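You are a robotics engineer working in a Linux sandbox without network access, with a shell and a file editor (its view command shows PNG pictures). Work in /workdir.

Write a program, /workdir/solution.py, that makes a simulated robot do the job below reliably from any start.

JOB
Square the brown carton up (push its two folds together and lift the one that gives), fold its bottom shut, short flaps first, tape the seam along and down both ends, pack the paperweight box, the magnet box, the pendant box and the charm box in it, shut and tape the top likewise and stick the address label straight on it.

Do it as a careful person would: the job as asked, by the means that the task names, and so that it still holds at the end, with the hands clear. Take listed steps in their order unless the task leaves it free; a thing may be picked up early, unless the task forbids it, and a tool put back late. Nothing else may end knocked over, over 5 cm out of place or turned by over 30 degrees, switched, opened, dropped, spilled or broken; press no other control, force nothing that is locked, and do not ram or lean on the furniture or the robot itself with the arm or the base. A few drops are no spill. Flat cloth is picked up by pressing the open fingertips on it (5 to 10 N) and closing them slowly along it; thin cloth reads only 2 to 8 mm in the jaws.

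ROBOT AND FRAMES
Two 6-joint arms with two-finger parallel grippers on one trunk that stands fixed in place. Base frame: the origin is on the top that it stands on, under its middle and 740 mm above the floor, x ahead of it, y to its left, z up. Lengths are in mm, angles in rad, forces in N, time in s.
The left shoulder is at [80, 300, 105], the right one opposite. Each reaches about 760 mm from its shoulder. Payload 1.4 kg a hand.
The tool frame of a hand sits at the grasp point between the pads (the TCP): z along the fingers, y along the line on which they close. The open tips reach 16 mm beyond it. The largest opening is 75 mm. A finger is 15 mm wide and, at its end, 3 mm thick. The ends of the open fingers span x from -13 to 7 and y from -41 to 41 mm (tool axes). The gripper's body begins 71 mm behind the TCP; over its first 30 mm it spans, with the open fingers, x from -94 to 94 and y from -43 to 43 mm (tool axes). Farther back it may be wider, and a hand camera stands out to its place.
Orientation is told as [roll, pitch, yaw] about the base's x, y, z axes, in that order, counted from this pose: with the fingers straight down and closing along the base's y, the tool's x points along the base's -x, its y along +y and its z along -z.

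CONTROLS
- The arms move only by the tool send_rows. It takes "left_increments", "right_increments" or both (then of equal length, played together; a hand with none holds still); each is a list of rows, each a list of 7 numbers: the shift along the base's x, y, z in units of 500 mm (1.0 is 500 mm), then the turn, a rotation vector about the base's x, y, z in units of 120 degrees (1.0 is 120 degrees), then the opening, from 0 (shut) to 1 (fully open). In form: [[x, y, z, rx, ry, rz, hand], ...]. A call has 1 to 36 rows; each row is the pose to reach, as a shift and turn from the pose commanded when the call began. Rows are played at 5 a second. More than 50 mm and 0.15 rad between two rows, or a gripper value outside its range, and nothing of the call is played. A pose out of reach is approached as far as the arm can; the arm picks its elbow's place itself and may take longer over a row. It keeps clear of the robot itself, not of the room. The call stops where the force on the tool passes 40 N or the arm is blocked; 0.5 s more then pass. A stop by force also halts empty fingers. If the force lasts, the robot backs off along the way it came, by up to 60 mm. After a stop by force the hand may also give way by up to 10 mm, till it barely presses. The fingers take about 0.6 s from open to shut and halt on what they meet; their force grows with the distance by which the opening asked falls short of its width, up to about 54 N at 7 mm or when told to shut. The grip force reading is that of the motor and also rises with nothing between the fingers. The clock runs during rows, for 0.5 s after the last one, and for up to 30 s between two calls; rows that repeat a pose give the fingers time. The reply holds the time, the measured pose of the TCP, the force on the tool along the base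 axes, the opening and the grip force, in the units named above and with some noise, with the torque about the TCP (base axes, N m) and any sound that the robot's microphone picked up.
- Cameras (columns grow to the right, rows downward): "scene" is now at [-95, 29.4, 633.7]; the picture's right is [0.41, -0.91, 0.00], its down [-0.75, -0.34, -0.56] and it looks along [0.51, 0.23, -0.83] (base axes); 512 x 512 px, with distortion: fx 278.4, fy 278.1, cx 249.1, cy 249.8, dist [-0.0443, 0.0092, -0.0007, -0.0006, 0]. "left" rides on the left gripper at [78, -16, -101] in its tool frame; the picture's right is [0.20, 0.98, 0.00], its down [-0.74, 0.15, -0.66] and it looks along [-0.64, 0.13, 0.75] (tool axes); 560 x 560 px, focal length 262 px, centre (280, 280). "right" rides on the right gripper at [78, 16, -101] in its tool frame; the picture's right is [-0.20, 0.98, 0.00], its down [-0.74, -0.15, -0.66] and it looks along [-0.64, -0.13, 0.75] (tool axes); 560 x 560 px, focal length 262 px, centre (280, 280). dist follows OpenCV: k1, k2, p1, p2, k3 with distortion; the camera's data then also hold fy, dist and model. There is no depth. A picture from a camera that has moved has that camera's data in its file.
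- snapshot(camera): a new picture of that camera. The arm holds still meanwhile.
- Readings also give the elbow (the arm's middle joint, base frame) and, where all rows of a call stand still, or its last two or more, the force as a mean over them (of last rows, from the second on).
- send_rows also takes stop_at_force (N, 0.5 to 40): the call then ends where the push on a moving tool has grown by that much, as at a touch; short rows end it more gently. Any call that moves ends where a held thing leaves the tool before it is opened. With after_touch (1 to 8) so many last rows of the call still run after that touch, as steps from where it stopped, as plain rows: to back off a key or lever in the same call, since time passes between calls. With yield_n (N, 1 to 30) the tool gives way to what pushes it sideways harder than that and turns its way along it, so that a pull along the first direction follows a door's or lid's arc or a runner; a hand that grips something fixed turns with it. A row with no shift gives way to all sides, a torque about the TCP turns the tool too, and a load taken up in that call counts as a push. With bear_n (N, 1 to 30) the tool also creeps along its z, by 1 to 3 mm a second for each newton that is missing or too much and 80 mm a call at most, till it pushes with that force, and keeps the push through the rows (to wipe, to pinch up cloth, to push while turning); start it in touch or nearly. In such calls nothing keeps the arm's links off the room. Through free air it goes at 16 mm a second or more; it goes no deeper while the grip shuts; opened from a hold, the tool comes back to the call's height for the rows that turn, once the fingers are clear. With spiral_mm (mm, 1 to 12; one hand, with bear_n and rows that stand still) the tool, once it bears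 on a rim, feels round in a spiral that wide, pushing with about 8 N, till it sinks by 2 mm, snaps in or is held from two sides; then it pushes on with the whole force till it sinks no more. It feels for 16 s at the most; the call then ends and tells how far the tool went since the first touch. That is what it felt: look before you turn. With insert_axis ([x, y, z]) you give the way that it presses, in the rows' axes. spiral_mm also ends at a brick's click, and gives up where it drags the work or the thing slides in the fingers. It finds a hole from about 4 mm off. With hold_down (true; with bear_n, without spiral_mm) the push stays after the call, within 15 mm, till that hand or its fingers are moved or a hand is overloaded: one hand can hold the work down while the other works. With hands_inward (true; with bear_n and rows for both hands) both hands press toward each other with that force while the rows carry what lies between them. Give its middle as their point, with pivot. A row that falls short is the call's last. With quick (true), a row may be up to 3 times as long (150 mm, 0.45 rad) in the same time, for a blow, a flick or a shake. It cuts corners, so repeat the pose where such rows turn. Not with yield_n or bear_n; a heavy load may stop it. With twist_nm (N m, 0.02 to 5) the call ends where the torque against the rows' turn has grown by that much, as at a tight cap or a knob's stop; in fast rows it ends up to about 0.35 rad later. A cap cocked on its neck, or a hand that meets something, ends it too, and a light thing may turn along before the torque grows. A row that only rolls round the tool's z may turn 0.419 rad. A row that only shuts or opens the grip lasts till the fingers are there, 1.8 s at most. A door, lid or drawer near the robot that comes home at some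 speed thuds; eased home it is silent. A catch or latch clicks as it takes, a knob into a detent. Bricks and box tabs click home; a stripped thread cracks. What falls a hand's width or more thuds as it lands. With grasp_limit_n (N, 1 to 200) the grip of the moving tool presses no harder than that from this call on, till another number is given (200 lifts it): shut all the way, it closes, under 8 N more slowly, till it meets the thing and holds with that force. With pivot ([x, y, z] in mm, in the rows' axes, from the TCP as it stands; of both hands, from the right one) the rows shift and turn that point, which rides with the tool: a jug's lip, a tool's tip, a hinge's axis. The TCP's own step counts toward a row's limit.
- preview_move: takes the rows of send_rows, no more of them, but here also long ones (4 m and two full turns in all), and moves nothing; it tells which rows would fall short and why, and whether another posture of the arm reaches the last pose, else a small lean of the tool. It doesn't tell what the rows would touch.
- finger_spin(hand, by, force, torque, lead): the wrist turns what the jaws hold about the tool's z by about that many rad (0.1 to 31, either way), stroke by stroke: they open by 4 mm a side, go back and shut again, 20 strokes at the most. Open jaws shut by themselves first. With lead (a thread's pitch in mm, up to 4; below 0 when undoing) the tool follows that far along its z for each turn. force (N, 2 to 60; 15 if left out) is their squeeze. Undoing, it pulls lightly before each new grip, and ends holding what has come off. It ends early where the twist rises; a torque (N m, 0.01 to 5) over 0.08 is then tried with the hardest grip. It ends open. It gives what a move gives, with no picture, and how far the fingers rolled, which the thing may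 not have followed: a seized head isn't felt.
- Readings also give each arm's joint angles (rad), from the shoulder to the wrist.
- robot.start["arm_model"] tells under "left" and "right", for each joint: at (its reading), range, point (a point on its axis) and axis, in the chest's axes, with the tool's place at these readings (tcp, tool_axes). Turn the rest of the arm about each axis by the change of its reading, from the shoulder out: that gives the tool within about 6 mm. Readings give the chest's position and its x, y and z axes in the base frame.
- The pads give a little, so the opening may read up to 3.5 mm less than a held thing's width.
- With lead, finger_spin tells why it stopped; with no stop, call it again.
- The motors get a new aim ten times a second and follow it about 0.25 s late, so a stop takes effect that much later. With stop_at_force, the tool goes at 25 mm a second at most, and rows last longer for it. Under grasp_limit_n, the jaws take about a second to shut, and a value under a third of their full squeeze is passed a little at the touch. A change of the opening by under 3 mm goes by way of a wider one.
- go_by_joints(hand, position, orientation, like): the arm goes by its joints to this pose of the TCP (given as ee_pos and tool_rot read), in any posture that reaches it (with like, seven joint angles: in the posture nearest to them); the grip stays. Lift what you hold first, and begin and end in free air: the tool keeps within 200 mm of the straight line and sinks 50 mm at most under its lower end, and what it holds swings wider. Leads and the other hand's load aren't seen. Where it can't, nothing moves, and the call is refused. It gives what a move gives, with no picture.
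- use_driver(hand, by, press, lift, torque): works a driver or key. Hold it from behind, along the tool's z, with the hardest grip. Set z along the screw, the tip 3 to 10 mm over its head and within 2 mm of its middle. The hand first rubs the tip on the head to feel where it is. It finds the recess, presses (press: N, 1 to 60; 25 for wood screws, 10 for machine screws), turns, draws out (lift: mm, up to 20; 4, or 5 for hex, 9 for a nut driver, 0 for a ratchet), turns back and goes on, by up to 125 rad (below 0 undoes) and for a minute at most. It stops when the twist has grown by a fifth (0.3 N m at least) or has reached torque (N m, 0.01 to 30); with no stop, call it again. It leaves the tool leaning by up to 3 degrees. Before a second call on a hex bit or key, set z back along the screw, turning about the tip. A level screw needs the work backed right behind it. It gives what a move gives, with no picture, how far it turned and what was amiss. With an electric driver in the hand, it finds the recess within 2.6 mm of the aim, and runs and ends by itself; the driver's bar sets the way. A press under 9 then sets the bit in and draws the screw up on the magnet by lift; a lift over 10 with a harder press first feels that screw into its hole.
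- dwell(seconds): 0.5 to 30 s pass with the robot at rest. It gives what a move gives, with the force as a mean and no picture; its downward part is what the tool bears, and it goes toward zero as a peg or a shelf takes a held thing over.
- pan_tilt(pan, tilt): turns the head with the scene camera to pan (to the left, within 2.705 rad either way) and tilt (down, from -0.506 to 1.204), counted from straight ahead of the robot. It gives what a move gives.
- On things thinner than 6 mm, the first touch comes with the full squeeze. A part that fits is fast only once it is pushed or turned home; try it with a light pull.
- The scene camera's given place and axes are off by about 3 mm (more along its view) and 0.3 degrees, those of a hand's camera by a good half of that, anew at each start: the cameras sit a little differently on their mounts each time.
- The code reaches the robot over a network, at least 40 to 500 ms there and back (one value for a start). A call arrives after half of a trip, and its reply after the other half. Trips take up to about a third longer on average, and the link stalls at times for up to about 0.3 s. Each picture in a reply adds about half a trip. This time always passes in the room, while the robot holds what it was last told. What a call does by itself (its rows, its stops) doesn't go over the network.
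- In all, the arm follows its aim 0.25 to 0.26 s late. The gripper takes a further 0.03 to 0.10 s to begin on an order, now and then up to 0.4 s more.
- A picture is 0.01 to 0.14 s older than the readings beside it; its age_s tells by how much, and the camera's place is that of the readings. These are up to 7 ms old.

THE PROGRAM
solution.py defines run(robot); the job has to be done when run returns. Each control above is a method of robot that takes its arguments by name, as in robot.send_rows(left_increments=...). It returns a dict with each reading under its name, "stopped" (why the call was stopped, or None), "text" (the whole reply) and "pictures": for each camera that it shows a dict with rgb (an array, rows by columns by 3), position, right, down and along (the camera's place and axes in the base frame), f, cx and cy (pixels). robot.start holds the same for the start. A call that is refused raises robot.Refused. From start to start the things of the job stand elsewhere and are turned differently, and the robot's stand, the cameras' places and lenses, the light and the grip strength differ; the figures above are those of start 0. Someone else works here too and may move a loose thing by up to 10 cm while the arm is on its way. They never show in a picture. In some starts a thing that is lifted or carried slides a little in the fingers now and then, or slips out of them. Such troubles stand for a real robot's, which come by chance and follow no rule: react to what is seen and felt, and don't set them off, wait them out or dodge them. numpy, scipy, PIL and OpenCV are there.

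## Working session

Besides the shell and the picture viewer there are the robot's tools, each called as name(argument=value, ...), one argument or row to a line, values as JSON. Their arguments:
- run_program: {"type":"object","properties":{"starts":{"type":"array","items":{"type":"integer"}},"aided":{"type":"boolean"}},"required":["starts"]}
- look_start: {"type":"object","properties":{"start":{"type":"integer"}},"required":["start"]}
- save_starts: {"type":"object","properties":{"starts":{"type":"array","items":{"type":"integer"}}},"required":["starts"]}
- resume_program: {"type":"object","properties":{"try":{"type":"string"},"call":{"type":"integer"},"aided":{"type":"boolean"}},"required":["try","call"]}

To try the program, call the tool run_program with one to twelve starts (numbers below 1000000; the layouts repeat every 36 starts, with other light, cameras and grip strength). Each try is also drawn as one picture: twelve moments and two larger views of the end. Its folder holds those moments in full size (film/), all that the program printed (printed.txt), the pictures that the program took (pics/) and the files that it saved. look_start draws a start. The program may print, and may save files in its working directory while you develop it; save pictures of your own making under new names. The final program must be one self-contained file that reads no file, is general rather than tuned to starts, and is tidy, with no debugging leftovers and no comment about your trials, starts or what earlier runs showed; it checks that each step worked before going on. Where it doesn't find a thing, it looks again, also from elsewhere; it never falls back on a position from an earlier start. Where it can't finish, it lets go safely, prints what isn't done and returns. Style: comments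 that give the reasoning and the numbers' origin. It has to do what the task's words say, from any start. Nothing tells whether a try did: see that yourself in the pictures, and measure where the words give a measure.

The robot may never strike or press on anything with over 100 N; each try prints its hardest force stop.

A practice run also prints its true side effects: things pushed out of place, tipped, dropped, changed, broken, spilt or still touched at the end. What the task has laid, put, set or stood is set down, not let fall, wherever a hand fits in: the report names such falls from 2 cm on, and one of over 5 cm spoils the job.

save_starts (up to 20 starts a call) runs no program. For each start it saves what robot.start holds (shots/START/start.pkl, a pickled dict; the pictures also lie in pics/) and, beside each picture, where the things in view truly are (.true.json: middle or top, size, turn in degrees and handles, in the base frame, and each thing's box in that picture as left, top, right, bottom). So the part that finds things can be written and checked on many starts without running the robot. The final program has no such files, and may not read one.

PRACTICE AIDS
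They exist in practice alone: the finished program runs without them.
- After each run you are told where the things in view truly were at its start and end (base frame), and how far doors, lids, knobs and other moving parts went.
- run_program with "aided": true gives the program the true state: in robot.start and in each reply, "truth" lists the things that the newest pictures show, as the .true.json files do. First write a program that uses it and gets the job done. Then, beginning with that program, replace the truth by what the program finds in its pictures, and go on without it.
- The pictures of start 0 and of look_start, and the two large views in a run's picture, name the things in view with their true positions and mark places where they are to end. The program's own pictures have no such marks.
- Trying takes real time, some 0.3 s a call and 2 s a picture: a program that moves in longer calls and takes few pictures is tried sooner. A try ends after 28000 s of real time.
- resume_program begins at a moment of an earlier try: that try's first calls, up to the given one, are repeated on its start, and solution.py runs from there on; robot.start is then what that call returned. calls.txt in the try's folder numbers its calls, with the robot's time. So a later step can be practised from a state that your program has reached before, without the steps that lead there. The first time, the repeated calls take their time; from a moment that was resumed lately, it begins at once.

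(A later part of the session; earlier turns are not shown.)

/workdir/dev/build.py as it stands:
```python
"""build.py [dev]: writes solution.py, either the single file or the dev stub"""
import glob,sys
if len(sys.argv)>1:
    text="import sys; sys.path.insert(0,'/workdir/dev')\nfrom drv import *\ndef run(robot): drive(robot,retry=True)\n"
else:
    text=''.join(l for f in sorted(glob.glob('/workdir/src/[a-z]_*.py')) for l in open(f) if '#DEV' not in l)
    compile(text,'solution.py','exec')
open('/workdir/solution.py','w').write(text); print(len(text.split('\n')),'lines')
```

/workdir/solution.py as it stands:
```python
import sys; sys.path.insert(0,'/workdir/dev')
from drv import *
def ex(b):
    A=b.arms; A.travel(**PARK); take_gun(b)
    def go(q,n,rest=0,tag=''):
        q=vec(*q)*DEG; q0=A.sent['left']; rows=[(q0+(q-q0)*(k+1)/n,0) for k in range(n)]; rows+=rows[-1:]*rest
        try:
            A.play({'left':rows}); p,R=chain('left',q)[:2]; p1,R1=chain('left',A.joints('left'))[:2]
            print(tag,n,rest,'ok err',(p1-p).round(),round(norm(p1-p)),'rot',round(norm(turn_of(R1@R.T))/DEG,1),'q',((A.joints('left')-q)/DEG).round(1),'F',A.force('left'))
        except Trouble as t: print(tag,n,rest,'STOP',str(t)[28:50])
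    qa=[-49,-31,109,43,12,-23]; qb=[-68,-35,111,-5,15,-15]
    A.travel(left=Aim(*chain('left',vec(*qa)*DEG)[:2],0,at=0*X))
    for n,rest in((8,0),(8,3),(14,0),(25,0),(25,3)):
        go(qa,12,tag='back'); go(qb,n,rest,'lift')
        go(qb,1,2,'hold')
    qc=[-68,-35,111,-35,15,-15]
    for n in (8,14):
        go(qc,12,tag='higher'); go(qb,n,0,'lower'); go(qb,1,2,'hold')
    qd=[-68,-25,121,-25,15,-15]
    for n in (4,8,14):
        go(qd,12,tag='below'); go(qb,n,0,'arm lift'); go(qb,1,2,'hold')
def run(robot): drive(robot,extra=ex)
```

View /workdir/pics/m.png

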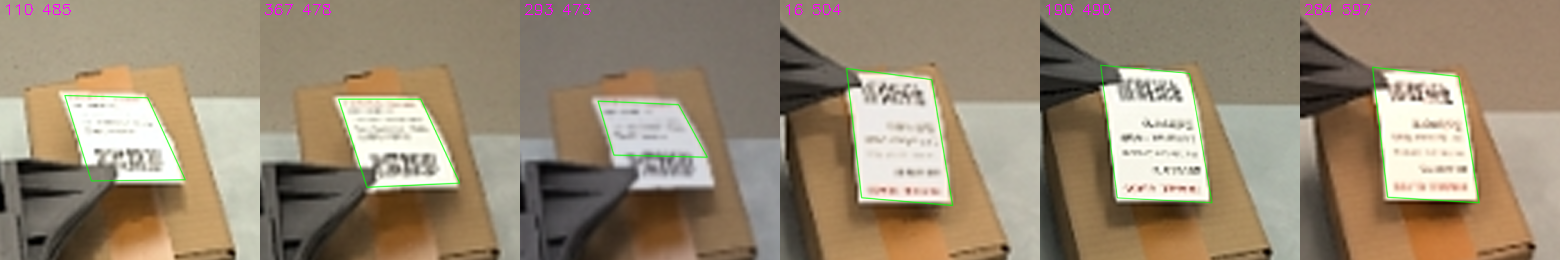

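```bash
cd /workdir && python dev/build.py dev && wc -l src/*.py && cat src/a_core.py
```

```text
4 lines
   465 src/a_core.py
   318 src/b_sight.py
   120 src/c_things.py
   163 src/d_bench.py
   397 src/e_carton.py
   430 src/f_tools.py
    77 src/g_run.py
  1970 total
import contextlib
import functools
import itertools

import numpy as np
import cv2
from scipy import ndimage, optimize
from scipy.spatial.transform import Rotation

# ---------------------------------------------------------------- geometry (mm, rad, N)

HANDS = ('left', 'right')
SIDE = {'left': 1, 'right': -1}
X, Y, UP = np.eye(3)
LEVEL = np.array([1., 1., 0.])
DEG = np.pi / 180
POINTING_DOWN = np.diag([-1., 1., -1.])     # the tool's axes at roll = pitch = yaw = 0


class Trouble(Exception):
    """A step didn't work."""


def check(condition, what):
    if not condition:
        raise Trouble(what)


def vec(*a):
    return np.array(a, float)


def norm(v):
    return float(np.linalg.norm(v))


def unit(v):
    return np.asarray(v, float) / norm(v)


def heading(a):
    return vec(np.cos(a), np.sin(a), 0)


def angle_of(v):
    return float(np.arctan2(v[1], v[0]))


def wrap(a, period=2 * np.pi):
    return (a + period / 2) % period - period / 2


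def turn(v):
    """Rotation matrix of a rotation vector."""
    return cv2.Rodrigues(np.asarray(v, float))[0]


def turn_of(R):
    return Rotation.from_matrix(R).as_rotvec()


def frame(z, x):
    """Axes with this z, and with x as near to the given one as can be."""
    z = unit(z)
    x = unit(x - z * (z @ x))
    return np.column_stack([x, np.cross(z, x), z])


def down(yaw, lean=0., toward=None):
    """Fingers down and closing across yaw, the tips leaning out toward a heading (yaw unless given)."""
    toward = yaw if toward is None else toward
    return turn(-lean * heading(toward + np.pi / 2)) @ turn(yaw * UP) @ POINTING_DOWN


def slab(middle, yaw, length, width, z0, z1):
    """The corners of an upright box."""
    corners = np.array([(x * length / 2, y * width / 2, z) for x in (-1, 1) for y in (-1, 1) for z in (z0, z1)])
    return vec(*middle[:2], 0) + corners @ turn(yaw * UP).T


# ---------------------------------------------------------------- the arms

# Link lengths and joint ranges are those of robot.start["arm_model"], with both arms in one sign convention.
NOMINAL_BASE = {'left': vec(60, 300, 105), 'right': vec(60, -300, 105)}
BASE = dict(NOMINAL_BASE)
UPPER_ARM, FOREARM, FOREARM_BEND, WRIST = 264., 252.2, 0.2402, 74.
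TCP_FROM_WRIST = vec(44, 0, 166.2)
LOW = vec(-2.583, -1.536, 0.035, -1.536, -1.536, -2.059)
HIGH = vec(2.583, 2.059, 3.054, 1.536, 1.536, 2.059)
STIFFNESS = vec(80, 80, 80, 10, 10, 10) * 1000      # N mm per rad: joint lag against the torque read
TIP = vec(0, 0, 16)                                 # the fingertips in the tool frame
NO_LIMIT = 200                                      # as a limit of the grip's force


def chain(hand, q):
    """TCP, tool axes, and a point on and the axis of each joint."""
    A = turn(q[0] * UP)
    shoulder = BASE[hand] + 20 * A[:, 0]
    elbow = shoulder + A @ turn(q[1] * Y) @ UP * UPPER_ARM
    pitch = elbow + A @ turn((q[1] + q[2] - FOREARM_BEND) * Y) @ UP * FOREARM
    H = A @ turn((q[1] + q[2] + q[3]) * Y)
    wrist = pitch + WRIST * H[:, 2]
    R = H @ turn(q[4] * X) @ turn(q[5] * UP)
    points = np.array([BASE[hand], shoulder, elbow, pitch, wrist, wrist])
    axes = np.array([UP, A[:, 1], A[:, 1], A[:, 1], H[:, 0], R[:, 2]])
    return wrist + R @ TCP_FROM_WRIST, R, points, axes


def joints_for(hand, p, R):
    """The joint angles for a pose, and how far they are from the ends of their ranges (below 0: out of reach)."""
    d = p - R @ TCP_FROM_WRIST - BASE[hand]
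    yaw = angle_of(d)
    M = turn(-yaw * UP) @ R
    pitch = (np.arctan2(M[0, 2], M[2, 2]) + np.pi / 4) % (2 * np.pi) - np.pi / 4
    out, up = np.hypot(d[0], d[1]) - 20 - WRIST * np.sin(pitch), d[2] - WRIST * np.cos(pitch)
    span = np.hypot(out, up)
    bend = np.arccos(np.clip((span ** 2 - UPPER_ARM ** 2 - FOREARM ** 2) / (2 * UPPER_ARM * FOREARM), -1, 1))
    shoulder = np.arctan2(out, up) - np.arctan2(FOREARM * np.sin(bend), UPPER_ARM + FOREARM * np.cos(bend))
    elbow = bend + FOREARM_BEND
    q = vec(yaw, shoulder, elbow, pitch - shoulder - elbow, np.arcsin(np.clip(-M[1, 2], -1, 1)),
            np.arctan2(M[1, 0], M[1, 1]))
    return q, min((q - LOW).min(), (HIGH - q).min(), (UPPER_ARM + FOREARM - span) / 100)


def reach(hand, aim):
    """joints_for an aim. High up or far out, the wrist can't bend enough for the fingers to point down: they then
    lean outward about the aim's point, till the wrist has 0.1 rad to spare."""
    R = aim.R
    for _ in range(30):
        q, margin = joints_for(hand, aim.p - R @ aim.at, R)
        over = q[3] - (HIGH[3] - .1)
        if over < .001:
            break
        R = turn(-min(.4 * over, .06) * heading(q[0] + np.pi / 2)) @ R
    return q, margin


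def torques(hand, q, force, at):
    """Joint torques with which the arm pushes with force at a point of the tool."""
    p, R, points, axes = chain(hand, q)
    return np.cross(axes, p + R @ at - points) @ force


def bearing(hand, p):
    return angle_of(p - BASE[hand])


class Aim:
    """Where a point of the tool (the fingertips unless given) is to be, the tool's axes, the opening in mm (None:
    as it is) and the force with which that point is to push there."""

    def __init__(self, p, R, gap=None, push=(0, 0, 0), at=TIP):
        self.p, self.R, self.gap, self.push, self.at = np.array(p, float), R, gap, np.array(push, float), at

    def but(self, shift=0., **changes):
        a = Aim(self.p + shift, self.R, self.gap, self.push, self.at)
        a.__dict__.update(changes)
        return a

    def back(self, by):
        """The same, drawn back along the fingers and not pushing."""
        return self.but(-by * self.R[:, 2], push=np.zeros(3))


PARK = {h: Aim((330, SIDE[h] * 420, 230), down(SIDE[h] * .4, .6)) for h in HANDS}       # out of the head's view of the work

# Balls (x, y, z, radius) that cover a finger and the rest of the hand, in the tool frame, and the camera's mast.
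# The sizes are those of the robot's own parts as its cameras show them.
FINGER_BALLS = np.array([(-2, 2, 7, 9), (-8, 3, -12, 15), (-18, 4, -38, 24), (-55, 2, -47, 19), (-80, 2, -54, 13)], float)
HAND_BALLS = np.array([(x, y, -77, 24) for x in (-10, -44, -77) for y in (-25, 25)]
                      + [(-44, 0, -120, 34), (-44, 0, -166, 36), (25, 0, -118, 12), (52, 0, -113, 17)], float)
CAMERA_BALL = {'left': vec(86, -17, -111, 26), 'right': vec(86, 17, -111, 26)}
MAST_BALLS = np.array([(0, 0, 30, 52), (0, 0, 90, 48), (-130, 0, 640, 90)]
                      + [(-160 * t, 0, 130 + 490 * t, 24) for t in np.linspace(0, 1, 14)])
NO_BALLS = np.zeros((0, 4))
ARM_BALLS = 16      # the last balls of Arms.balls: from the wrist's motor back to the foot


def gaps_between(A, B):
    return np.linalg.norm(A[:, None, :3] - B[None, :, :3], axis=2) - A[:, None, 3] - B[None, :, 3]


class Block:
    """Something to keep clear of: an upright box with this heading round each of its parts. The boxes go on far
    under the table, so that the gap to a thing's footprint is the one along the table, even where they overlap."""

    def __init__(self, parts, yaw):
        self.R = turn(yaw * UP)
        low, high = (np.array([end(part @ self.R, axis=0) for part in parts]) for end in (np.min, np.max))
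        low[:, 2] = -1000
        self.middles, self.halves = (high + low)[:, None] / 2, (high - low)[:, None] / 2

    def floor(self):
        """Points all over its footprint, as balls without a radius."""
        steps = np.linspace(-1, 1, 13)
        points = (self.middles + self.halves * vec(*[(x, y, 0) for x in steps for y in steps])).reshape(-1, 3)
        return np.c_[points @ self.R.T, 0 * points[:, 0]]

    def gaps(self, balls):
        d = np.abs(balls[:, :3] @ self.R - self.middles) - self.halves
        return (np.linalg.norm(np.maximum(d, 0), axis=2) + np.minimum(d.max(2), 0)).min(0) - balls[:, 3]


def plain_block(middle, yaw, length, width, height):
    return Block([slab(middle, yaw, length, width, 0, height)], yaw)


class Arms:
    """Moves both arms. The joints are springs of known stiffness, so a force is had by commanding the joints
    beyond the pose by torque / stiffness, and a surface is felt by how far the tool stays behind. All angles kept
    here are true ones: the reading plus that joint's offset."""

    def __init__(self, robot):
        self.robot, self.reply = robot, robot.start
        BASE.update(NOMINAL_BASE)
        self.offset = {h: np.zeros(6) for h in HANDS}
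        self.shift = {h: np.zeros(3) for h in HANDS}
        self.home = {h: self.joints(h) for h in HANDS}
        self.sent = dict(self.home)
        self.aim = {h: Aim(self.point(h), self.axes(h), 75.) for h in HANDS}
        self.load = dict.fromkeys(HANDS)            # weight of a held tool and where in the tool frame it acts
        self.held = dict.fromkeys(HANDS, NO_BALLS)      # balls that cover what the hand holds
        self.blocks = {}
        self.sounds = []
        self.chance = np.random.default_rng(0)

    def call(self, name, **arguments):
        self.reply = getattr(self.robot, name)(**arguments)
        for line in self.reply['text'].split('\n'):
            if line.startswith('heard:'):
                self.sounds += line[6:].replace(',', ' ').split()
        return self.reply

    def heard(self):
        """The sounds since this was last asked."""
        sounds, self.sounds = self.sounds, []
        return sounds

    def joints(self, hand):
        R = Rotation.from_euler('xyz', self.reply[hand + '_tool_rot']).as_matrix() @ POINTING_DOWN
        return joints_for(hand, self.reply[hand + '_ee_pos'] + self.shift[hand], R)[0] + self.offset[hand]

    def axes(self, hand):
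        return chain(hand, self.joints(hand))[1]

    def point(self, hand, at=TIP):
        p, R = chain(hand, self.joints(hand))[:2]
        return p + R @ at

    def gap(self, hand):
        return self.reply[hand + '_gripper_width']

    def force(self, hand):
        return np.array(self.reply[hand + '_ft_force'])

    def set_offset(self, hand, offset, shift):
        self.shift[hand], BASE[hand] = shift, NOMINAL_BASE[hand] + shift
        self.sent[hand] = self.sent[hand] + offset - self.offset[hand]
        self.offset[hand] = offset
        self.aim[hand] = Aim(*chain(hand, self.sent[hand])[:2], self.aim[hand].gap, at=0 * X)

    def command(self, hand, aim):
        q, margin = reach(hand, aim)
        if margin < -0.1:
            raise Trouble(f'the {hand} hand cannot reach {aim.p.round()}')
        torque = torques(hand, q, aim.push, aim.at)
        if self.load[hand]:
            torque = torque + torques(hand, q, self.load[hand][0] * UP, self.load[hand][1])
        return np.clip(q + torque / STIFFNESS, LOW + .02 + self.offset[hand], HIGH - .02 + self.offset[hand])

    def between(self, hand, start, q0, end, t, by_joints):
        if by_joints:
            return q0 + t * (self.command(hand, end) - q0)
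        p0 = start.p + start.R @ (end.at - start.at)
        R = turn(t * turn_of(end.R @ start.R.T)) @ start.R
        aim = Aim(p0 + t * (end.p - p0), R, None, start.push + t * (end.push - start.push), end.at)
        return self.command(hand, aim) + (1 - t) * (q0 - self.command(hand, start))     # a change of load fades in

    def move(self, left=None, right=None, speed=150., spin=.65, by_joints=False, rest=0, **options):
        """Takes each hand through an aim or a list of aims; the two lists are kept in step. Speeds are per
        second; rest is a number of rows for which the last pose is kept."""
        ways = {h: w if isinstance(w, list) else [w] for h, w in zip(HANDS, (left, right)) if w is not None}
        rows, last = {h: [] for h in ways}, dict(self.sent)
        for i in range(max(map(len, ways.values()))):
            ends = {h: w[min(i, len(w) - 1)] for h, w in ways.items()}
            ends = {h: a if a.gap is not None else a.but(gap=self.aim[h].gap) for h, a in ends.items()}
            count = 1
            while True:
                part = {h: [self.between(h, self.aim[h], last[h], ends[h], (k + 1) / count, by_joints)
                            for k in range(count)] for h in ways}
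                over = max(self.excess(h, [last[h]] + part[h], speed, spin) for h in ways)
                if over <= 1:
                    break
                if count > 150:
                    raise Trouble('the way to a pose passes a twist of the wrist')
                count = max(count + 1, int(np.ceil(count * over)))
            for h in ways:
                gaps = np.linspace(self.aim[h].gap, ends[h].gap, count + 1)[1:]
                rows[h] += zip(part[h], gaps)
                self.aim[h], last[h] = ends[h], part[h][-1]
        self.play({h: r + r[-1:] * rest for h, r in rows.items()}, **options)

    def follow(self, *stages, **options):
        """move, through stages that each hold an aim for every hand that takes part."""
        self.move(**{h: [stage[h] for stage in stages] for h in stages[0]}, **options)

    def settle(self, along=np.ones(3), speed=80, **aims):
        """Goes to the aims, then on by what friction and sag have left of the way. Returns those additions."""
        self.move(**aims, speed=speed)
        extra = {h: along * np.clip(a.p - self.point(h, a.at), -20, 20) for h, a in aims.items()}
        self.move(**{h: a.but(extra[h]) for h, a in aims.items()}, speed=speed)
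        return extra

    def as_read(self, hand, q):
        p, R = chain(hand, q - self.offset[hand])[:2]
        return p - self.shift[hand], R

    def excess(self, hand, qs, speed, spin):
        """The longest of these rows, in parts of what is allowed (five rows a second, 50 mm and 0.15 rad at most).
        Near a twist of the wrist its joints swing much faster than the tool, so they get a limit of their own."""
        poses = [self.as_read(hand, q) for q in qs]
        return max(abs(np.diff(qs, axis=0)).max() / .25,
                   *(max(norm(b[0] - a[0]) / min(speed / 5, 49), norm(turn_of(b[1] @ a[1].T)) / min(spin / 5, .148))
                     for a, b in zip(poses, poses[1:])))

    def play(self, rows, **arguments):
        for first in range(0, len(next(iter(rows.values()))), 36):
            for h, r in rows.items():
                p0, R0 = self.as_read(h, self.sent[h])
                arguments[h + '_increments'] = [
                    [*((p - p0) / 500).tolist(), *(turn_of(R @ R0.T) / (120 * DEG)).tolist(), float(gap / 75)]
                    for (p, R), gap in ((self.as_read(h, q), gap) for q, gap in r[first:first + 36])]
            reply = self.call('send_rows', **arguments)
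            self.sent.update({h: r[first:first + 36][-1][0] for h, r in rows.items()})
            if reply['stopped'] or 'out of reach' in reply['text']:
                why = reply['stopped'] or next(s for s in reply['text'].split('\n') if 'out of reach' in s)
                self.relax()
                raise Trouble(f'a move ended early ({why})')

    def relax(self):
        """A call that ends early changes the commanded poses of both hands. This makes them known ones again:
        where the hands are."""
        for h in HANDS:
            self.aim[h] = Aim(self.point(h), self.axes(h), self.aim[h].gap)
            self.sent[h] = self.command(h, self.aim[h])
            p, R = self.as_read(h, self.sent[h])
            try:
                self.call('go_by_joints', hand=h, position=p.tolist(),
                          orientation=Rotation.from_matrix(R @ POINTING_DOWN).as_euler('xyz').tolist())
            except self.robot.Refused:
                self.sent[h] = self.joints(h)

    def grip(self, hand, gap, **options):
        self.move(**{hand: self.aim[hand].but(gap=gap)}, rest=5 if options else 3, **options)

    def withdraw(self, hand):
        """Backs a hand out of what it is in or on: along its fingers or, where that is out of reach, straight up."""
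        for _ in range(5):
            gaps = self.clearances(hand, self.sent[hand], self.fixed_balls(hand))
            if min(gaps[2], *gaps[5:]) > 20:
                return
            ways = self.aim[hand].back(35).but(12 * UP), self.aim[hand].but(35 * UP)
            self.move(**{hand: min(ways, key=lambda aim: self.crowding({hand: aim}, touching=self.blocks) // 1500)}, speed=80)

    def balls(self, hand, q, gap=None):
        """Balls that cover the arm and what it holds."""
        p, R, (foot, shoulder, elbow, pitch, wrist, _), axes = chain(hand, q)
        finger = FINGER_BALLS + vec(0, (self.aim[hand].gap if gap is None else gap) / 2, 0, 0)
        tool = np.vstack([self.held[hand], finger, finger * vec(1, -1, 1, 1), HAND_BALLS, CAMERA_BALL[hand]])
        forearm = turn(FOREARM_BEND * axes[1]) @ (pitch - elbow) * np.cos(FOREARM_BEND)     # it is set off the elbow
        arm = [(*(wrist - 58 * axes[4]), 44), (*((pitch + wrist) / 2 - 40 * axes[4]), 38), (*pitch, 40)]
        arm += [(*(pitch - t * forearm), r) for t, r in ((.17, 34), (.34, 34), (.5, 36), (.67, 40), (.84, 62), (1, 46))] + [(*elbow, 46)]
        arm += [(*(elbow + t * (shoulder - elbow)), 36) for t in (.2, .4, .6, .8, 1)] + [(*(foot - 55 * UP), 46)]
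        return np.vstack([np.c_[p + tool[:, :3] @ R.T, tool[:, 3]], arm])

    def clearances(self, hand, q, fixed, gap=None, touching=()):
        """Gaps to the table, to what stands behind the robot, to fixed balls, to the arm itself, to the space over
        the arm's foot (where a pose no longer fixes the posture) and to each block."""
        B = self.balls(hand, q, gap)
        out = (chain(hand, q)[2][4] - BASE[hand]) @ heading(q[0])
        return vec((B[:-3, 2] - B[:-3, 3]).min(), (B[:, 0] - B[:, 3]).min() + 170, gaps_between(B, fixed).min(),
                   gaps_between(B[:-ARM_BALLS], B[-7:]).min(), out - 130,
                   *(k.gaps(B[:-2]).min() for name, k in self.blocks.items() if name not in touching))

    def crowding(self, *stages, touching=(), alone=False):
        """How ill the arms fit into these stages: the sum of the squares by which each clearance, and the joints'
        margin at 200 mm per rad, falls short of 25 mm. A lean that the reach forces on a hand counts likewise.
        With alone, an arm that has no aim in a stage is taken to be out of the way."""
        total = 0
        for stage in stages:
            postures = {h: reach(h, aim) for h, aim in stage.items()}
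            for h, (q, margin) in postures.items():
                other = HANDS[h == 'left']
                fixed = (np.vstack([MAST_BALLS, self.balls(other, postures[other][0], stage[other].gap)]) if other in stage
                         else MAST_BALLS if alone else self.fixed_balls(h))
                room = np.r_[200 * margin, 25 - 100 * norm(chain(h, q)[1] - stage[h].R),
                             self.clearances(h, q, fixed, stage[h].gap, touching)]
                total += (np.maximum(25 - room, 0) ** 2 + 10 * np.minimum(room, 0) ** 2).sum()
        return total

    def fixed_balls(self, hand):
        other = HANDS[hand == 'left']
        return np.vstack([MAST_BALLS, self.balls(other, self.joints(other))])

    def route(self, hand, aim):
        """Joint angles through which the arm gets to an aim, 25 mm clear of everything: straight, or else along two
        random trees grown from both ends. Where an end is nearer to something, the gap may grow by 1 in 12 from there."""
        start, end, fixed = self.sent[hand], self.command(hand, aim), self.fixed_balls(hand)
        gap = max(self.aim[hand].gap, aim.gap or 0)
        at_start, at_end = (self.clearances(hand, q, fixed, gap) for q in (start, end))
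        check(at_end[2] > 3, f'the {hand} hand has no room at {aim.p.round()}')
        lever = vec(500, 500, 400, 250, 200, 150)       # mm that a part of the hand moves per rad of each joint

        def roomy(q):
            need = np.minimum(at_start + norm((q - start) * lever) / 12, at_end + norm((q - end) * lever) / 12)
            return (self.clearances(hand, q, fixed, gap) >= np.minimum(need - 5, 25)).all()

        def free(a, b):
            steps = int(norm((b - a) * lever) / 20) + 2
            order = sorted(range(1, steps + 1), key=lambda k: -(k & -k))        # coarse ones first
            return all(roomy(a + (b - a) * k / steps) for k in order)

        def nearest(ways, q):
            return ways[np.linalg.norm((np.array([way[-1] for way in ways]) - q) * lever, axis=1).argmin()]

        if free(start, end):
            return []
        trees = [[start]], [[end]]      # each tree as the ways from its root
        for k in range(4000):
            own, other = trees[k % 2], trees[1 - k % 2]
            target = start + (end - start) * self.chance.random() + self.chance.normal(size=6) * (100 + k / 5) / lever
            way = nearest(own, target)
            step = np.clip(target, LOW + .12, HIGH - .12) - way[-1]
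            node = way[-1] + step * min(1, 150 / norm(step * lever))
            if free(way[-1], node):
                own.append(way + [node])
                rest = nearest(other, node)
                if free(node, rest[-1]):
                    way, short = (own[-1] + rest[::-1])[::1 - 2 * (k % 2)], []
                    while len(way) > 1:         # corners are cut where that is free
                        way = way[next(i for i in range(len(way) - 1, 0, -1) if i == 1 or free(way[0], way[i])):]
                        short.append(way[0])
                    return short[:-1]
        raise Trouble(f'there is no free way for the {hand} hand to {aim.p.round()}')

    def travel(self, **aims):
        """Takes the hands to these aims round whatever is in the way, one after the other. If each is in the
        other's way, one is parked first."""
        for hand, aim in aims.items():
            try:
                detour = self.route(hand, aim)
                break
            except Trouble:
                if len(aims) == 1:
                    raise
        else:
            self.travel(right=PARK['right'])
            hand, aim, detour = 'left', aims['left'], self.route('left', aims['left'])
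        for leg in [Aim(*chain(hand, q)[:2], at=0 * X) for q in detour] + [aim]:        # it halts at each corner
            self.move(**{hand: leg}, by_joints=True, speed=170 if self.load[hand] else 230, spin=.73)
        if norm(self.point(hand, aim.at) - aim.p) > 45:
            self.relax()
            raise Trouble(f'the {hand} hand has not arrived at {aim.p.round()}')
        if len(aims) == 2:
            self.travel(**{h: a for h, a in aims.items() if h != hand})
```

```bash
cd /workdir && cat src/b_sight.py src/c_things.py
```

```text
# ---------------------------------------------------------------- pictures

# A pixel's tint is log(red / green), log(blue / green), each less that of the table top in the same camera, which
# takes out the light and the camera's cast. A colour is a direction of tint in degrees, a tolerance, and the least
# and greatest strength; the least is about half that of the pure colour, so an outline falls where the edge is.
COLOURS = {'card': (-52, 20, .22, 9), 'wood': (-57, 25, .135, .31), 'floor': (-45, 40, .06, .19),
           'red': (-3, 17, .35, 9), 'roll': (-50, 24, .2, 9), 'paperweight box': (175, 35, .27, 9),
           'magnet box': (-32, 12, .42, 9), 'pendant box': (-97, 22, .33, 9), 'charm box': (105, 35, .24, 9)}
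GOODS = tuple(name for name in COLOURS if name.endswith('box'))
CIRCLE = np.array([heading(a) for a in np.arange(20) * np.pi / 10])


class Picture:
    """A picture with its camera's place; balls cover the robot as it stood."""

    def __init__(self, camera, data, balls):
        self.camera, self.balls = camera, balls
        self.log = np.log(cv2.GaussianBlur(data['rgb'].astype(np.float32), (0, 0), .6) + 4)
        self.given = np.array(data['position']), frame(data['along'], np.array(data['right']))
        self.position, self.axes = self.given
        self.focal, self.centre = vec(data['f'], data.get('fy', data['f'])), vec(data['cx'], data['cy'])
        self.distortion = np.array(data.get('dist', np.zeros(5)))
        self.table = np.zeros(3, np.float32)        # the table top's log colour

    def distorted(self, u):
        k1, k2, p1, p2, k3 = self.distortion
        x, y, r = u[..., :1], u[..., 1:], np.minimum((u * u).sum(-1, keepdims=True), 4)
        return u * (1 + r * (k1 + r * (k2 + r * k3)) + 2 * (p1 * y + p2 * x)) + r * vec(p2, p1)

    def pixels(self, points):
        d = (points - self.position) @ self.axes
        return self.centre + self.focal * self.distorted(np.clip(d[..., :2] / np.maximum(d[..., 2:], 1e-3), -4, 4))

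    def onto(self, pixels, z):
        """Where the rays of these pixels come down to the height z (far off if they don't)."""
        seen = u = ((pixels - self.centre) / self.focal).reshape(-1, 2)
        for _ in range(4):
            u = u + seen - self.distorted(u)
        rays = np.c_[u, np.ones(len(u))] @ self.axes.T
        return self.position + rays * (self.position[2] - z) / np.maximum(-rays[:, 2:], 1e-3)

    def sample(self, image, points):
        """The image's values at a grid of points; 0 where they are out of view."""
        u = (self.pixels(points) - .5).astype(np.float32)
        return cv2.remap(image.astype(np.float32), u[..., 0], u[..., 1], cv2.INTER_LINEAR)

    def mask(self, colour):
        """How far each pixel, from 0 to 1, is of a colour."""
        log = self.log - self.table
        red, blue, light = log[..., 0] - log[..., 1], log[..., 2] - log[..., 1], log[..., 1]
        strength = np.hypot(red, blue)
        if colour == 'table':
            return ((strength < .06) & (abs(light) < .4)).astype(np.float32)
        if colour == 'dark':
            return ((strength < .25) & (light < -.5)).astype(np.float32)
        if colour == 'white':       # paper is lighter than the table by 0.25 and bluer by 0.04; its print is closed over
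            white = (strength < .15) & (light + 2 * blue > .17)
            return cv2.morphologyEx(white.astype(np.float32), cv2.MORPH_CLOSE, np.ones((3, 3)))
        hue, tolerance, least, most = COLOURS[colour]
        right = (abs(wrap(np.arctan2(blue, red) - hue * DEG)) < tolerance * DEG) & (strength < most)
        mask = right * np.clip((strength / least - .75) * 2, 0, 1)
        return np.maximum(mask, holes(mask)) if colour in (*GOODS, 'card') else mask        # an emblem, a label, the goods inside

    def cover(self, parts):
        """The pixels that these convex parts cover."""
        image = np.zeros(self.log.shape[:2], np.uint8)
        for part in parts:
            if ((part - self.position) @ self.axes[:, 2]).min() > 5:
                cv2.fillConvexPoly(image, cv2.convexHull(self.pixels(part).astype(np.int32)), 1)
        return image

    def robot(self):
        """The pixels that the robot may hide; what rides with the camera needs no margin."""
        away = np.linalg.norm(self.balls[:, :3] - self.position, axis=1)
        return self.cover(b[:3] + (b[3] + 8 * (d > 180)) * CIRCLE @ frame(b[:3] - self.position, vec(.3, .5, .8)).T
                          for b, d in zip(self.balls, away) if d > b[3] + 20)


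def holes(mask):
    return ndimage.binary_fill_holes(mask > .5) & (mask <= .5)


def grid(x0, x1, y0, y1, z, cell):
    """Points on a level plane, x by rows and y by columns."""
    x, y = np.meshgrid(np.arange(x0, x1, cell), np.arange(y0, y1, cell), indexing='ij')
    return np.dstack([x, y, 0 * x + z])


class View:
    """The surroundings of a shape in one picture, in cells of about cell mm, for comparing outlines."""

    def __init__(self, picture, mask, hidden, parts, cell):
        self.picture, points = picture, np.vstack(parts)
        per_mm = picture.focal[0] / norm(points.mean(0) - picture.position)
        u, margin = picture.pixels(points), (12 + 5 * cell) * per_mm
        self.corner = np.clip(u.min(0) - margin, 0, mask.shape[0] - 8).astype(int)
        end = np.clip(u.max(0) + margin, self.corner + 8, mask.shape[0]).astype(int)
        self.size = np.maximum((end - self.corner) / max(cell * per_mm, 1), 4).astype(int)
        self.scale = self.size / (end - self.corner)
        window = np.s_[self.corner[1]:end[1], self.corner[0]:end[0]]
        self.mask, self.known = (cv2.resize(a[window].astype(np.float32), tuple(self.size), interpolation=cv2.INTER_AREA)
                                 for a in (mask, np.maximum(1 - hidden, mask)))

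    def draw(self, parts):
        image = np.zeros(4 * self.size[::-1], np.uint8)         # four times as fine, for parts of a cell
        for part in parts:
            u = (self.picture.pixels(part) - self.corner) * self.scale * 4 - .5
            cv2.fillConvexPoly(image, cv2.convexHull((u * 16).astype(np.int32)), 255, shift=4)
        return cv2.resize(image, tuple(self.size), interpolation=cv2.INTER_AREA) / np.float32(255)

    def misfit(self, parts):
        return cv2.GaussianBlur(self.draw(parts) * self.known - self.mask, (0, 0), 1.1).ravel()

    def overlap(self, parts):
        """Cells that both the shape and the colour cover, and those that either does near the shape."""
        drawn = self.draw(parts)
        near = cv2.dilate(drawn, np.ones((9, 9))) > 0
        return vec(np.minimum(drawn * self.known, self.mask).sum(), np.maximum(drawn * self.known, self.mask)[near].sum())


def fit(pictures, colour, shape, guess, steps, others=(), cells=(12, 5, 2), trust=0):
    """The numbers for which shape(numbers), a list of convex parts, best covers a colour, and the share of overlap.
    Each of steps moves the outline by about 1 mm. The robot and the other parts given may hide some of it; where
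    they hide nearly all, the share tends to trust."""
    x, steps = np.array(guess, float), np.array(steps, float)
    layers = [(p, p.mask(colour) * (1 - p.cover(others)), p.robot() | p.cover(others)) for p in pictures]
    for cell in cells:
        for _ in range(10):
            views = [View(*layer, shape(x), cell) for layer in layers]

            def misfit(at):
                parts = shape(at)
                return np.concatenate([v.misfit(parts) for v in views])

            now = misfit(x)
            slopes = np.column_stack([misfit(x + d / 2) - misfit(x - d / 2) for d in np.diag(steps * cell)])
            change = np.clip(np.linalg.solve(slopes.T @ slopes + .15 * np.eye(len(x)), -slopes.T @ now), -2.5, 2.5)
            x += change * steps * cell
            if abs(change).max() < .12:
                break
    both, either = sum(v.overlap(shape(x)) for v in views)
    return x, (both + 40 * trust) / (either + 10 + 30 * trust)


def search(pictures, z, layers, within):
    """The places and headings at which patterns, drawn round the origin, best match their colours at the height z.
    Layers holds for each colour its convex parts and those that cover them."""
    cell, half = 5, 48
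    points, maps = grid(*within, z, cell), []
    for colour, _, _ in layers:
        masks = [(p, p.mask(colour)) for p in pictures]
        votes = sum(p.sample(2 * m - np.maximum(1 - p.robot(), m), points) for p, m in masks)
        maps.append(np.pad(np.clip(votes, -1, 1), half))
    yaws, scores = np.arange(60) * np.pi / 30, []
    for yaw in yaws:
        score = 0
        for votes, (_, parts, covers) in zip(maps, layers):
            pattern = np.zeros((2 * half + 1,) * 2, np.float32)
            for part, value in [(p, 1) for p in parts] + [(p, 0) for p in covers]:
                u = (part @ turn(yaw * UP).T)[:, 1::-1] / cell + half
                cv2.fillConvexPoly(pattern, cv2.convexHull(u.round().astype(np.int32)), value)
            rim = cv2.dilate(pattern, np.ones((7, 7))) - pattern        # there the colour must end
            score = score + cv2.matchTemplate(votes, pattern - rim / 2, cv2.TM_CCORR) / pattern.sum()
        scores.append(score)
    scores, found = np.array(scores), []
    for _ in range(3):
        k, i, j = np.unravel_index(scores.argmax(), scores.shape)
        found.append(vec(*points[i, j, :2], yaws[k]))
        scores[:, max(i - 10, 0):i + 11, max(j - 10, 0):j + 11] = -9       # the next lies at least 50 mm away
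    return found


# ---------------------------------------------------------------- the cameras, and the arms' true place

LANDMARK_HEIGHT = {**dict.fromkeys(GOODS, 48), 'hub': 54}


def landmarks(picture):
    """The pixels of the goods' emblems and of the tape roll's hub. Each is a hole in another colour, and so is
    wholly in view if it is found at all. Its middle is taken on its own level, not in the slanted picture."""
    found = {}
    for name, z in LANDMARK_HEIGHT.items():
        hue, tolerance, least, _ = COLOURS['roll' if name == 'hub' else name]
        log = picture.log - picture.table
        red, blue = log[..., 0] - log[..., 1], log[..., 2] - log[..., 1]
        outer = (abs(wrap(np.arctan2(blue, red) - hue * DEG)) < tolerance * DEG) & (np.hypot(red, blue) > least)
        inner = picture.mask('red') > .5 if name == 'hub' else (np.hypot(red, blue) < .2) & (log[..., 1] > 0)
        labels, _ = ndimage.label(holes(outer))
        for k, window in enumerate(ndimage.find_objects(labels), 1):
            hole = labels[window] == k
            if hole.sum() < 12 or inner[window][hole].mean() < .4:
                continue
            points = picture.onto(np.argwhere(hole)[:, ::-1] + vec(window[1].start, window[0].start) + .5, z)
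            depth = (points - picture.position) @ picture.axes[:, 2]
            area = depth ** 3 / picture.focal.prod() / (picture.position[2] - z)        # of each pixel, on that level
            middle = area @ points / area.sum()
            usual = 4400 if name == 'hub' else 650      # mm2: a disc 75 mm across; a star or a round figure
            if abs(np.log(area.sum() / usual)) < (.4 if name == 'hub' else 1.1) and middle[0] > 20 and depth.max() < 1200:
                found[name] = picture.pixels(middle)
    return found


class Eyes:
    """Takes pictures, and finds how far the cameras and the joints are from where they are read."""

    def __init__(self, arms):
        self.arms, self.pan = arms, None
        self.error = {c: np.zeros(6) for c in ('scene', *HANDS)}        # shift and turn of each camera on its mount
        self.tables = {c: [] for c in self.error}
        self.mount = {}
        for h in HANDS:
            p, R = chain(h, arms.joints(h))[:2]
            position, axes = Picture(h, arms.reply['pictures'][h], None).given
            self.mount[h] = (position - p) @ R, R.T @ axes

    def turn_head(self, pan):
        if pan != self.pan:
            self.arms.call('pan_tilt', pan=float(pan), tilt=.95)        # that tilt looks at the middle of the table
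            self.pan = pan

    def look(self, camera):
        data = self.arms.robot.snapshot(camera=camera)['pictures'][camera]
        picture = Picture(camera, data, np.vstack([self.arms.balls(h, self.arms.joints(h)) for h in HANDS]))
        if camera in HANDS:
            R = picture.axes @ self.mount[camera][1].T
            picture.joints = joints_for(camera, picture.position - R @ self.mount[camera][0] + self.arms.shift[camera], R)[0]
        self.place(picture)
        points = grid(-40, 380, -340, 340, 0, 6)        # the arms stand on the table, so it spans this much
        seen = picture.sample(picture.log, points)[picture.sample(1 - picture.robot(), points) > .99]
        grey = seen[(np.hypot(*(seen[:, ::2] - seen[:, 1:2]).T) < .18) & (seen[:, 1] > 4.4)]
        if len(grey) > 250:
            self.tables[camera].append(np.median(grey, 0))
        picture.table = np.median(self.tables[camera] or self.tables['scene'], 0)
        return picture

    def place(self, picture, error=None, offset=None, shift=0.):
        """Sets a picture's camera where it truly was."""
        error = self.error[picture.camera] if error is None else error
        position, axes = picture.given
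        if picture.camera in HANDS:
            offset = self.arms.offset[picture.camera] if offset is None else offset
            p, R = chain(picture.camera, picture.joints + offset)[:2]
            position, axes = p + shift + R @ self.mount[picture.camera][0], R @ self.mount[picture.camera][1]
        picture.position, picture.axes = position + axes @ error[:3], axes @ turn(error[3:])

    def look_round(self):
        pictures = []
        for pan in (-.75, .75, 0):
            self.turn_head(pan)
            pictures.append(self.look('scene'))
        return pictures

    def viewpoints(self, hand, target, count, chance):
        """Poses, as unlike as chance makes them, in which a hand's camera sees a target beyond the fingertips."""
        arms, found = self.arms, []
        sight = frame(vec(-.35, 0, .94), X)             # in the tool frame: the upper half of the picture
        nearest = max(170, norm(target - BASE[hand]) - 480)
        fixed = arms.fixed_balls(hand)
        for _ in range(4000):
            toward = unit(chance.normal(size=3) - 1.2 * UP)
            aim = Aim(target - toward * chance.uniform(nearest, nearest + 170),
                      frame(toward, chance.normal(size=3)) @ sight.T, 75., at=self.mount[hand][0])
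            q, margin = joints_for(hand, aim.p - aim.R @ aim.at, aim.R)
            if toward[2] < -.4 and margin > .12 and aim.p[2] < 480 and arms.clearances(hand, q, fixed, 75).min() > 30:
                found.append((q, aim))
                if len(found) == count:
                    break
        return found

    def tour(self, hand, targets):
        """Pictures of the targets from many postures of an arm, the nearer target twice as often."""
        arms, chance, pictures = self.arms, np.random.default_rng(1), []
        near, far = sorted(targets, key=lambda t: norm(t - BASE[hand] * vec(1, .4, 1)))
        poses = self.viewpoints(hand, near, 9, chance) + self.viewpoints(hand, far, 5, chance)
        while poses:
            poses.sort(key=lambda pose: norm((pose[0] - arms.sent[hand]) * vec(3, 2, 2, 1, 1, 1)))
            try:
                arms.travel(**{hand: poses.pop(0)[1]})
            except Trouble:
                continue
            pictures.append(self.look(hand))
        return pictures

    def adjust(self, pictures):
        """Fits the landmarks' places, the cameras' errors, the joints' offsets and a shift of each arm's foot to
        the pictures. Each unknown is counted in its usual size: 3 mm and 0.3 degrees for the head's camera, half
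        that for a hand's, 0.7 degrees for the big joints and 2 for the wrist's.
        At the home posture the readings are true to 3 mm along the table, which ties the shift to the offsets."""
        seen, home = [(p, landmarks(p)) for p in pictures], self.arms.home
        rough = {n: np.median([p.onto(f[n], z)[0] for p, f in seen if n in f], 0)
                 for n, z in LANDMARK_HEIGHT.items() if any(n in f for _, f in seen)}
        seen = [(p, {n: u for n, u in f.items() if norm(p.onto(u, rough[n][2])[0] - rough[n]) < 130}) for p, f in seen]
        camera_size, joint_size = vec(3, 3, 3, .3 * DEG, .3 * DEG, .3 * DEG), vec(.7, .7, .7, 2, 2, 2) * DEG

        def unpack(x):
            errors = {'scene': (x[:6] * camera_size,)}
            for h, y in zip(HANDS, (x[6:21], x[21:36])):
                moved = chain(h, home[h] + y[6:12] * joint_size)[0] - chain(h, home[h])[0]
                errors[h] = y[:6] * camera_size * .6, y[6:12] * joint_size, (3 * y[12:] - moved) * vec(1, 1, 0) + y[14] * UP
            return errors, {n: p + d * vec(100, 100, 1) for (n, p), d in zip(rough.items(), x[36:].reshape(-1, 3))}

        def misses(x):
            errors, places = unpack(x)
            for p, _ in seen:
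                self.place(p, *errors[p.camera])
            return np.concatenate([p.pixels(places[n]) - u for p, f in seen for n, u in f.items()])

        x = np.zeros(36 + 3 * len(rough))
        for trusted in (30, 6, 2):      # pixels; a greater miss, as of a thing moved meanwhile, counts ever less
            x = optimize.least_squares(lambda x: np.r_[trusted * np.arctan(misses(x) / trusted) / 1.2, x], x,
                                       max_nfev=12, ftol=1e-3).x
        check(np.median(abs(misses(x))) < 1.5, 'the pictures do not agree with the readings of the arms')
        errors = unpack(x)[0]
        self.error = {c: e[0] for c, e in errors.items()}
        for h in HANDS:
            self.arms.set_offset(h, *errors[h][1:])


# ---------------------------------------------------------------- the things

# Sizes are measured on the things. A pose is x, y and a heading, followed by whatever else of the thing can change.
LONG, SHORT, FLAP = 203., 143., 70.         # the carton from hinge to hinge, and a flap
BODY, CARD = 104., 4.                       # its height when shut, and the thickness of the card
FLAT, OPEN = 339., 241.                     # from fold to fold when flat; its height with the flaps of both ends open


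def at(pose, x=0., y=0., z=0.):
    """A point given in the axes of a pose."""
    return vec(pose[0], pose[1], z) + x * heading(pose[2]) + y * heading(pose[2] + np.pi / 2)


def flat_shape(pose):
    """The flat carton, heading from the fold that stays down to the one that gives; its bottom flaps lie to the right."""
    return [slab(pose, pose[2], FLAT, OPEN, 0, 11)]


def tube_shape(pose):
    """The opened carton on its front wall, heading as when flat; then the angle to which the short walls have risen."""
    x, z = (SHORT + CARD) * np.cos(pose[3]), (SHORT + CARD) * np.sin(pose[3])
    return [np.array([at(pose, s * (LONG + CARD) / 2 + t * x, y, t * z)
                      for s in (-1, 1) for t in (0, 1) for y in (-OPEN / 2, OPEN / 2)])]


def box_shape(pose, top):
    """The upright carton, heading along its seam; then how far the upper flaps are folded (the long ones on the left
    and the right, and the short ones), and how far it is out of square."""
    parts = [slab((0, 0), 0, 201, 141, 0, top)]         # as they look: the corners are rounded, the flaps cut back
    for s, long_angle in zip((1, -1), pose[3:5]):
        parts.append(np.array([(x, s * (70.5 - r * np.sin(long_angle)), top - 2 + r * np.cos(long_angle))
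                               for x in (-96, 96) for r in (0, 73)]))
        parts.append(np.array([(s * (100.5 - r * np.sin(pose[5])), y, top - 5 + r * np.cos(pose[5]))
                               for y in (-67, 67) for r in (0, 75)]))
    return [at(pose) + part @ np.array([heading(pose[2]), heading(pose[2] + np.pi / 2 + pose[6]), UP]) for part in parts]


def good_shape(pose):
    """One of the goods; then the height of what it stands on."""
    return [slab(pose, pose[2], 54, 54, pose[3], pose[3] + 40)]


def board_shape(pose):
    return [slab(pose, pose[2], 200, 200, 0, 8)]


# The tape gun lies on its side and heads toward its roller. Its red parts are the handle and the hub of the roll.
GUN_RED = [slab((-88, -18), 0, 130, 20, 17, 41), vec(37, 8.5, 54) + 37.5 * CIRCLE]
GUN_ROLL = np.vstack([vec(37, 8.5, z) + 54 * CIRCLE for z in (4, 54)])
GUN_GRIP, GUN_ROLLER, ROLLER_RADIUS = vec(-40, -18, 29), vec(141, -50, 29), 12.5


def gun_shape(pose, parts=GUN_RED):
    return [at(pose) + part @ turn(pose[2] * UP).T for part in parts]


def gun_bulk(pose):
    return gun_shape(pose, GUN_RED + [GUN_ROLL, slab((125, -35), 0, 58, 56, 2, 56)])


LABEL_LENGTH, LABEL_WIDTH, FEEDER_TOP = 114., 76., 75.


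def label_shape(pose, z=FEEDER_TOP):
    """The label, heading toward the end that stands out over the feeder."""
    return [slab(pose, pose[2], LABEL_LENGTH, LABEL_WIDTH, z, z + .3)]


def feeder_shape(pose):
    return [slab(at(pose, -26), pose[2], 118, 120, 0, FEEDER_TOP)]


def label_bulk(pose):
    return label_shape(pose) + feeder_shape(pose)


class Kind:
    """How a thing is recognised: the colour and shape that are compared, the change of each of the pose's numbers
    that moves its outline by 1 mm, the turn after which it looks the same, and all that it fills."""

    def __init__(self, colour, shape, steps, symmetry, bulk=None, least=.7, cells=(12, 5, 2)):
        self.colour, self.shape, self.steps, self.symmetry = colour, shape, (1, 1, *steps), symmetry
        self.bulk, self.least, self.cells = bulk or (lambda pose: [np.vstack(shape(pose))]), least, cells


ON_FLAPS = BODY + FLAP
KINDS = {'flat': Kind('card', flat_shape, (.006,), np.pi, least=.8),
         'tube': Kind('card', tube_shape, (.006, .008), np.pi, least=.85),
         'upturned': Kind('card', lambda pose: box_shape(pose, ON_FLAPS), (.008, .02, .02, .02, .012), np.pi, least=.85),
         'upright': Kind('card', lambda pose: box_shape(pose, BODY), (.008, .02, .02, .02, .012), np.pi, least=.85),
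         'gun': Kind('red', gun_shape, (.008,), 2 * np.pi, gun_bulk, least=.55),
         'label': Kind('white', label_shape, (.02,), 2 * np.pi, label_bulk, least=.55, cells=(8, 4, 2)),
         'board': Kind('wood', board_shape, (.008,), np.pi / 2, least=.55),
         **{name: Kind(name, good_shape, (.03, 0), np.pi / 2, least=.5, cells=(8, 4, 2)) for name in GOODS}}


def table_edges(pictures):
    """The table's front, right and left edge: where, going outward, grey gives way to the floor's beige."""
    points = grid(0, 800, -1000, 1000, 0, 5)
    votes = np.clip(sum(p.sample((p.mask('table') - 2 * p.mask('floor')) * (1 - p.robot()), points) for p in pictures), -2, 1)
    front = 5 * np.cumsum(votes[:, 130:270].sum(1)).argmax()
    across = votes[:front // 5].sum(0)
    return front, -5 * np.cumsum(across[200::-1]).argmax(), 5 * np.cumsum(across[200:]).argmax()


def slot_side(pictures, pose):
    """1 if the flat carton heads as its pose says, -1 if the other way. The slots between the flaps of its upper
    layer are dark lines that lie 30 mm from the middle, toward the fold that stays down."""
    depth = np.zeros(2)
    for p in pictures:
        light, known = p.log[..., 1], (1 - p.robot())
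        for k, side in enumerate((-30, 30)):
            for y in (-85, 85):
                points = np.array([[at(pose, side + dx, y + dy, 10) for dx in range(-16, 17)] for dy in range(-24, 25, 3)])
                if p.sample(known, points).min() > .99:
                    profile = p.sample(light, points).mean(0)
                    depth[k] = max(depth[k], min(profile[:6].mean(), profile[-6:].mean()) - profile.min())
    return 1 if depth[0] >= depth[1] else -1
```

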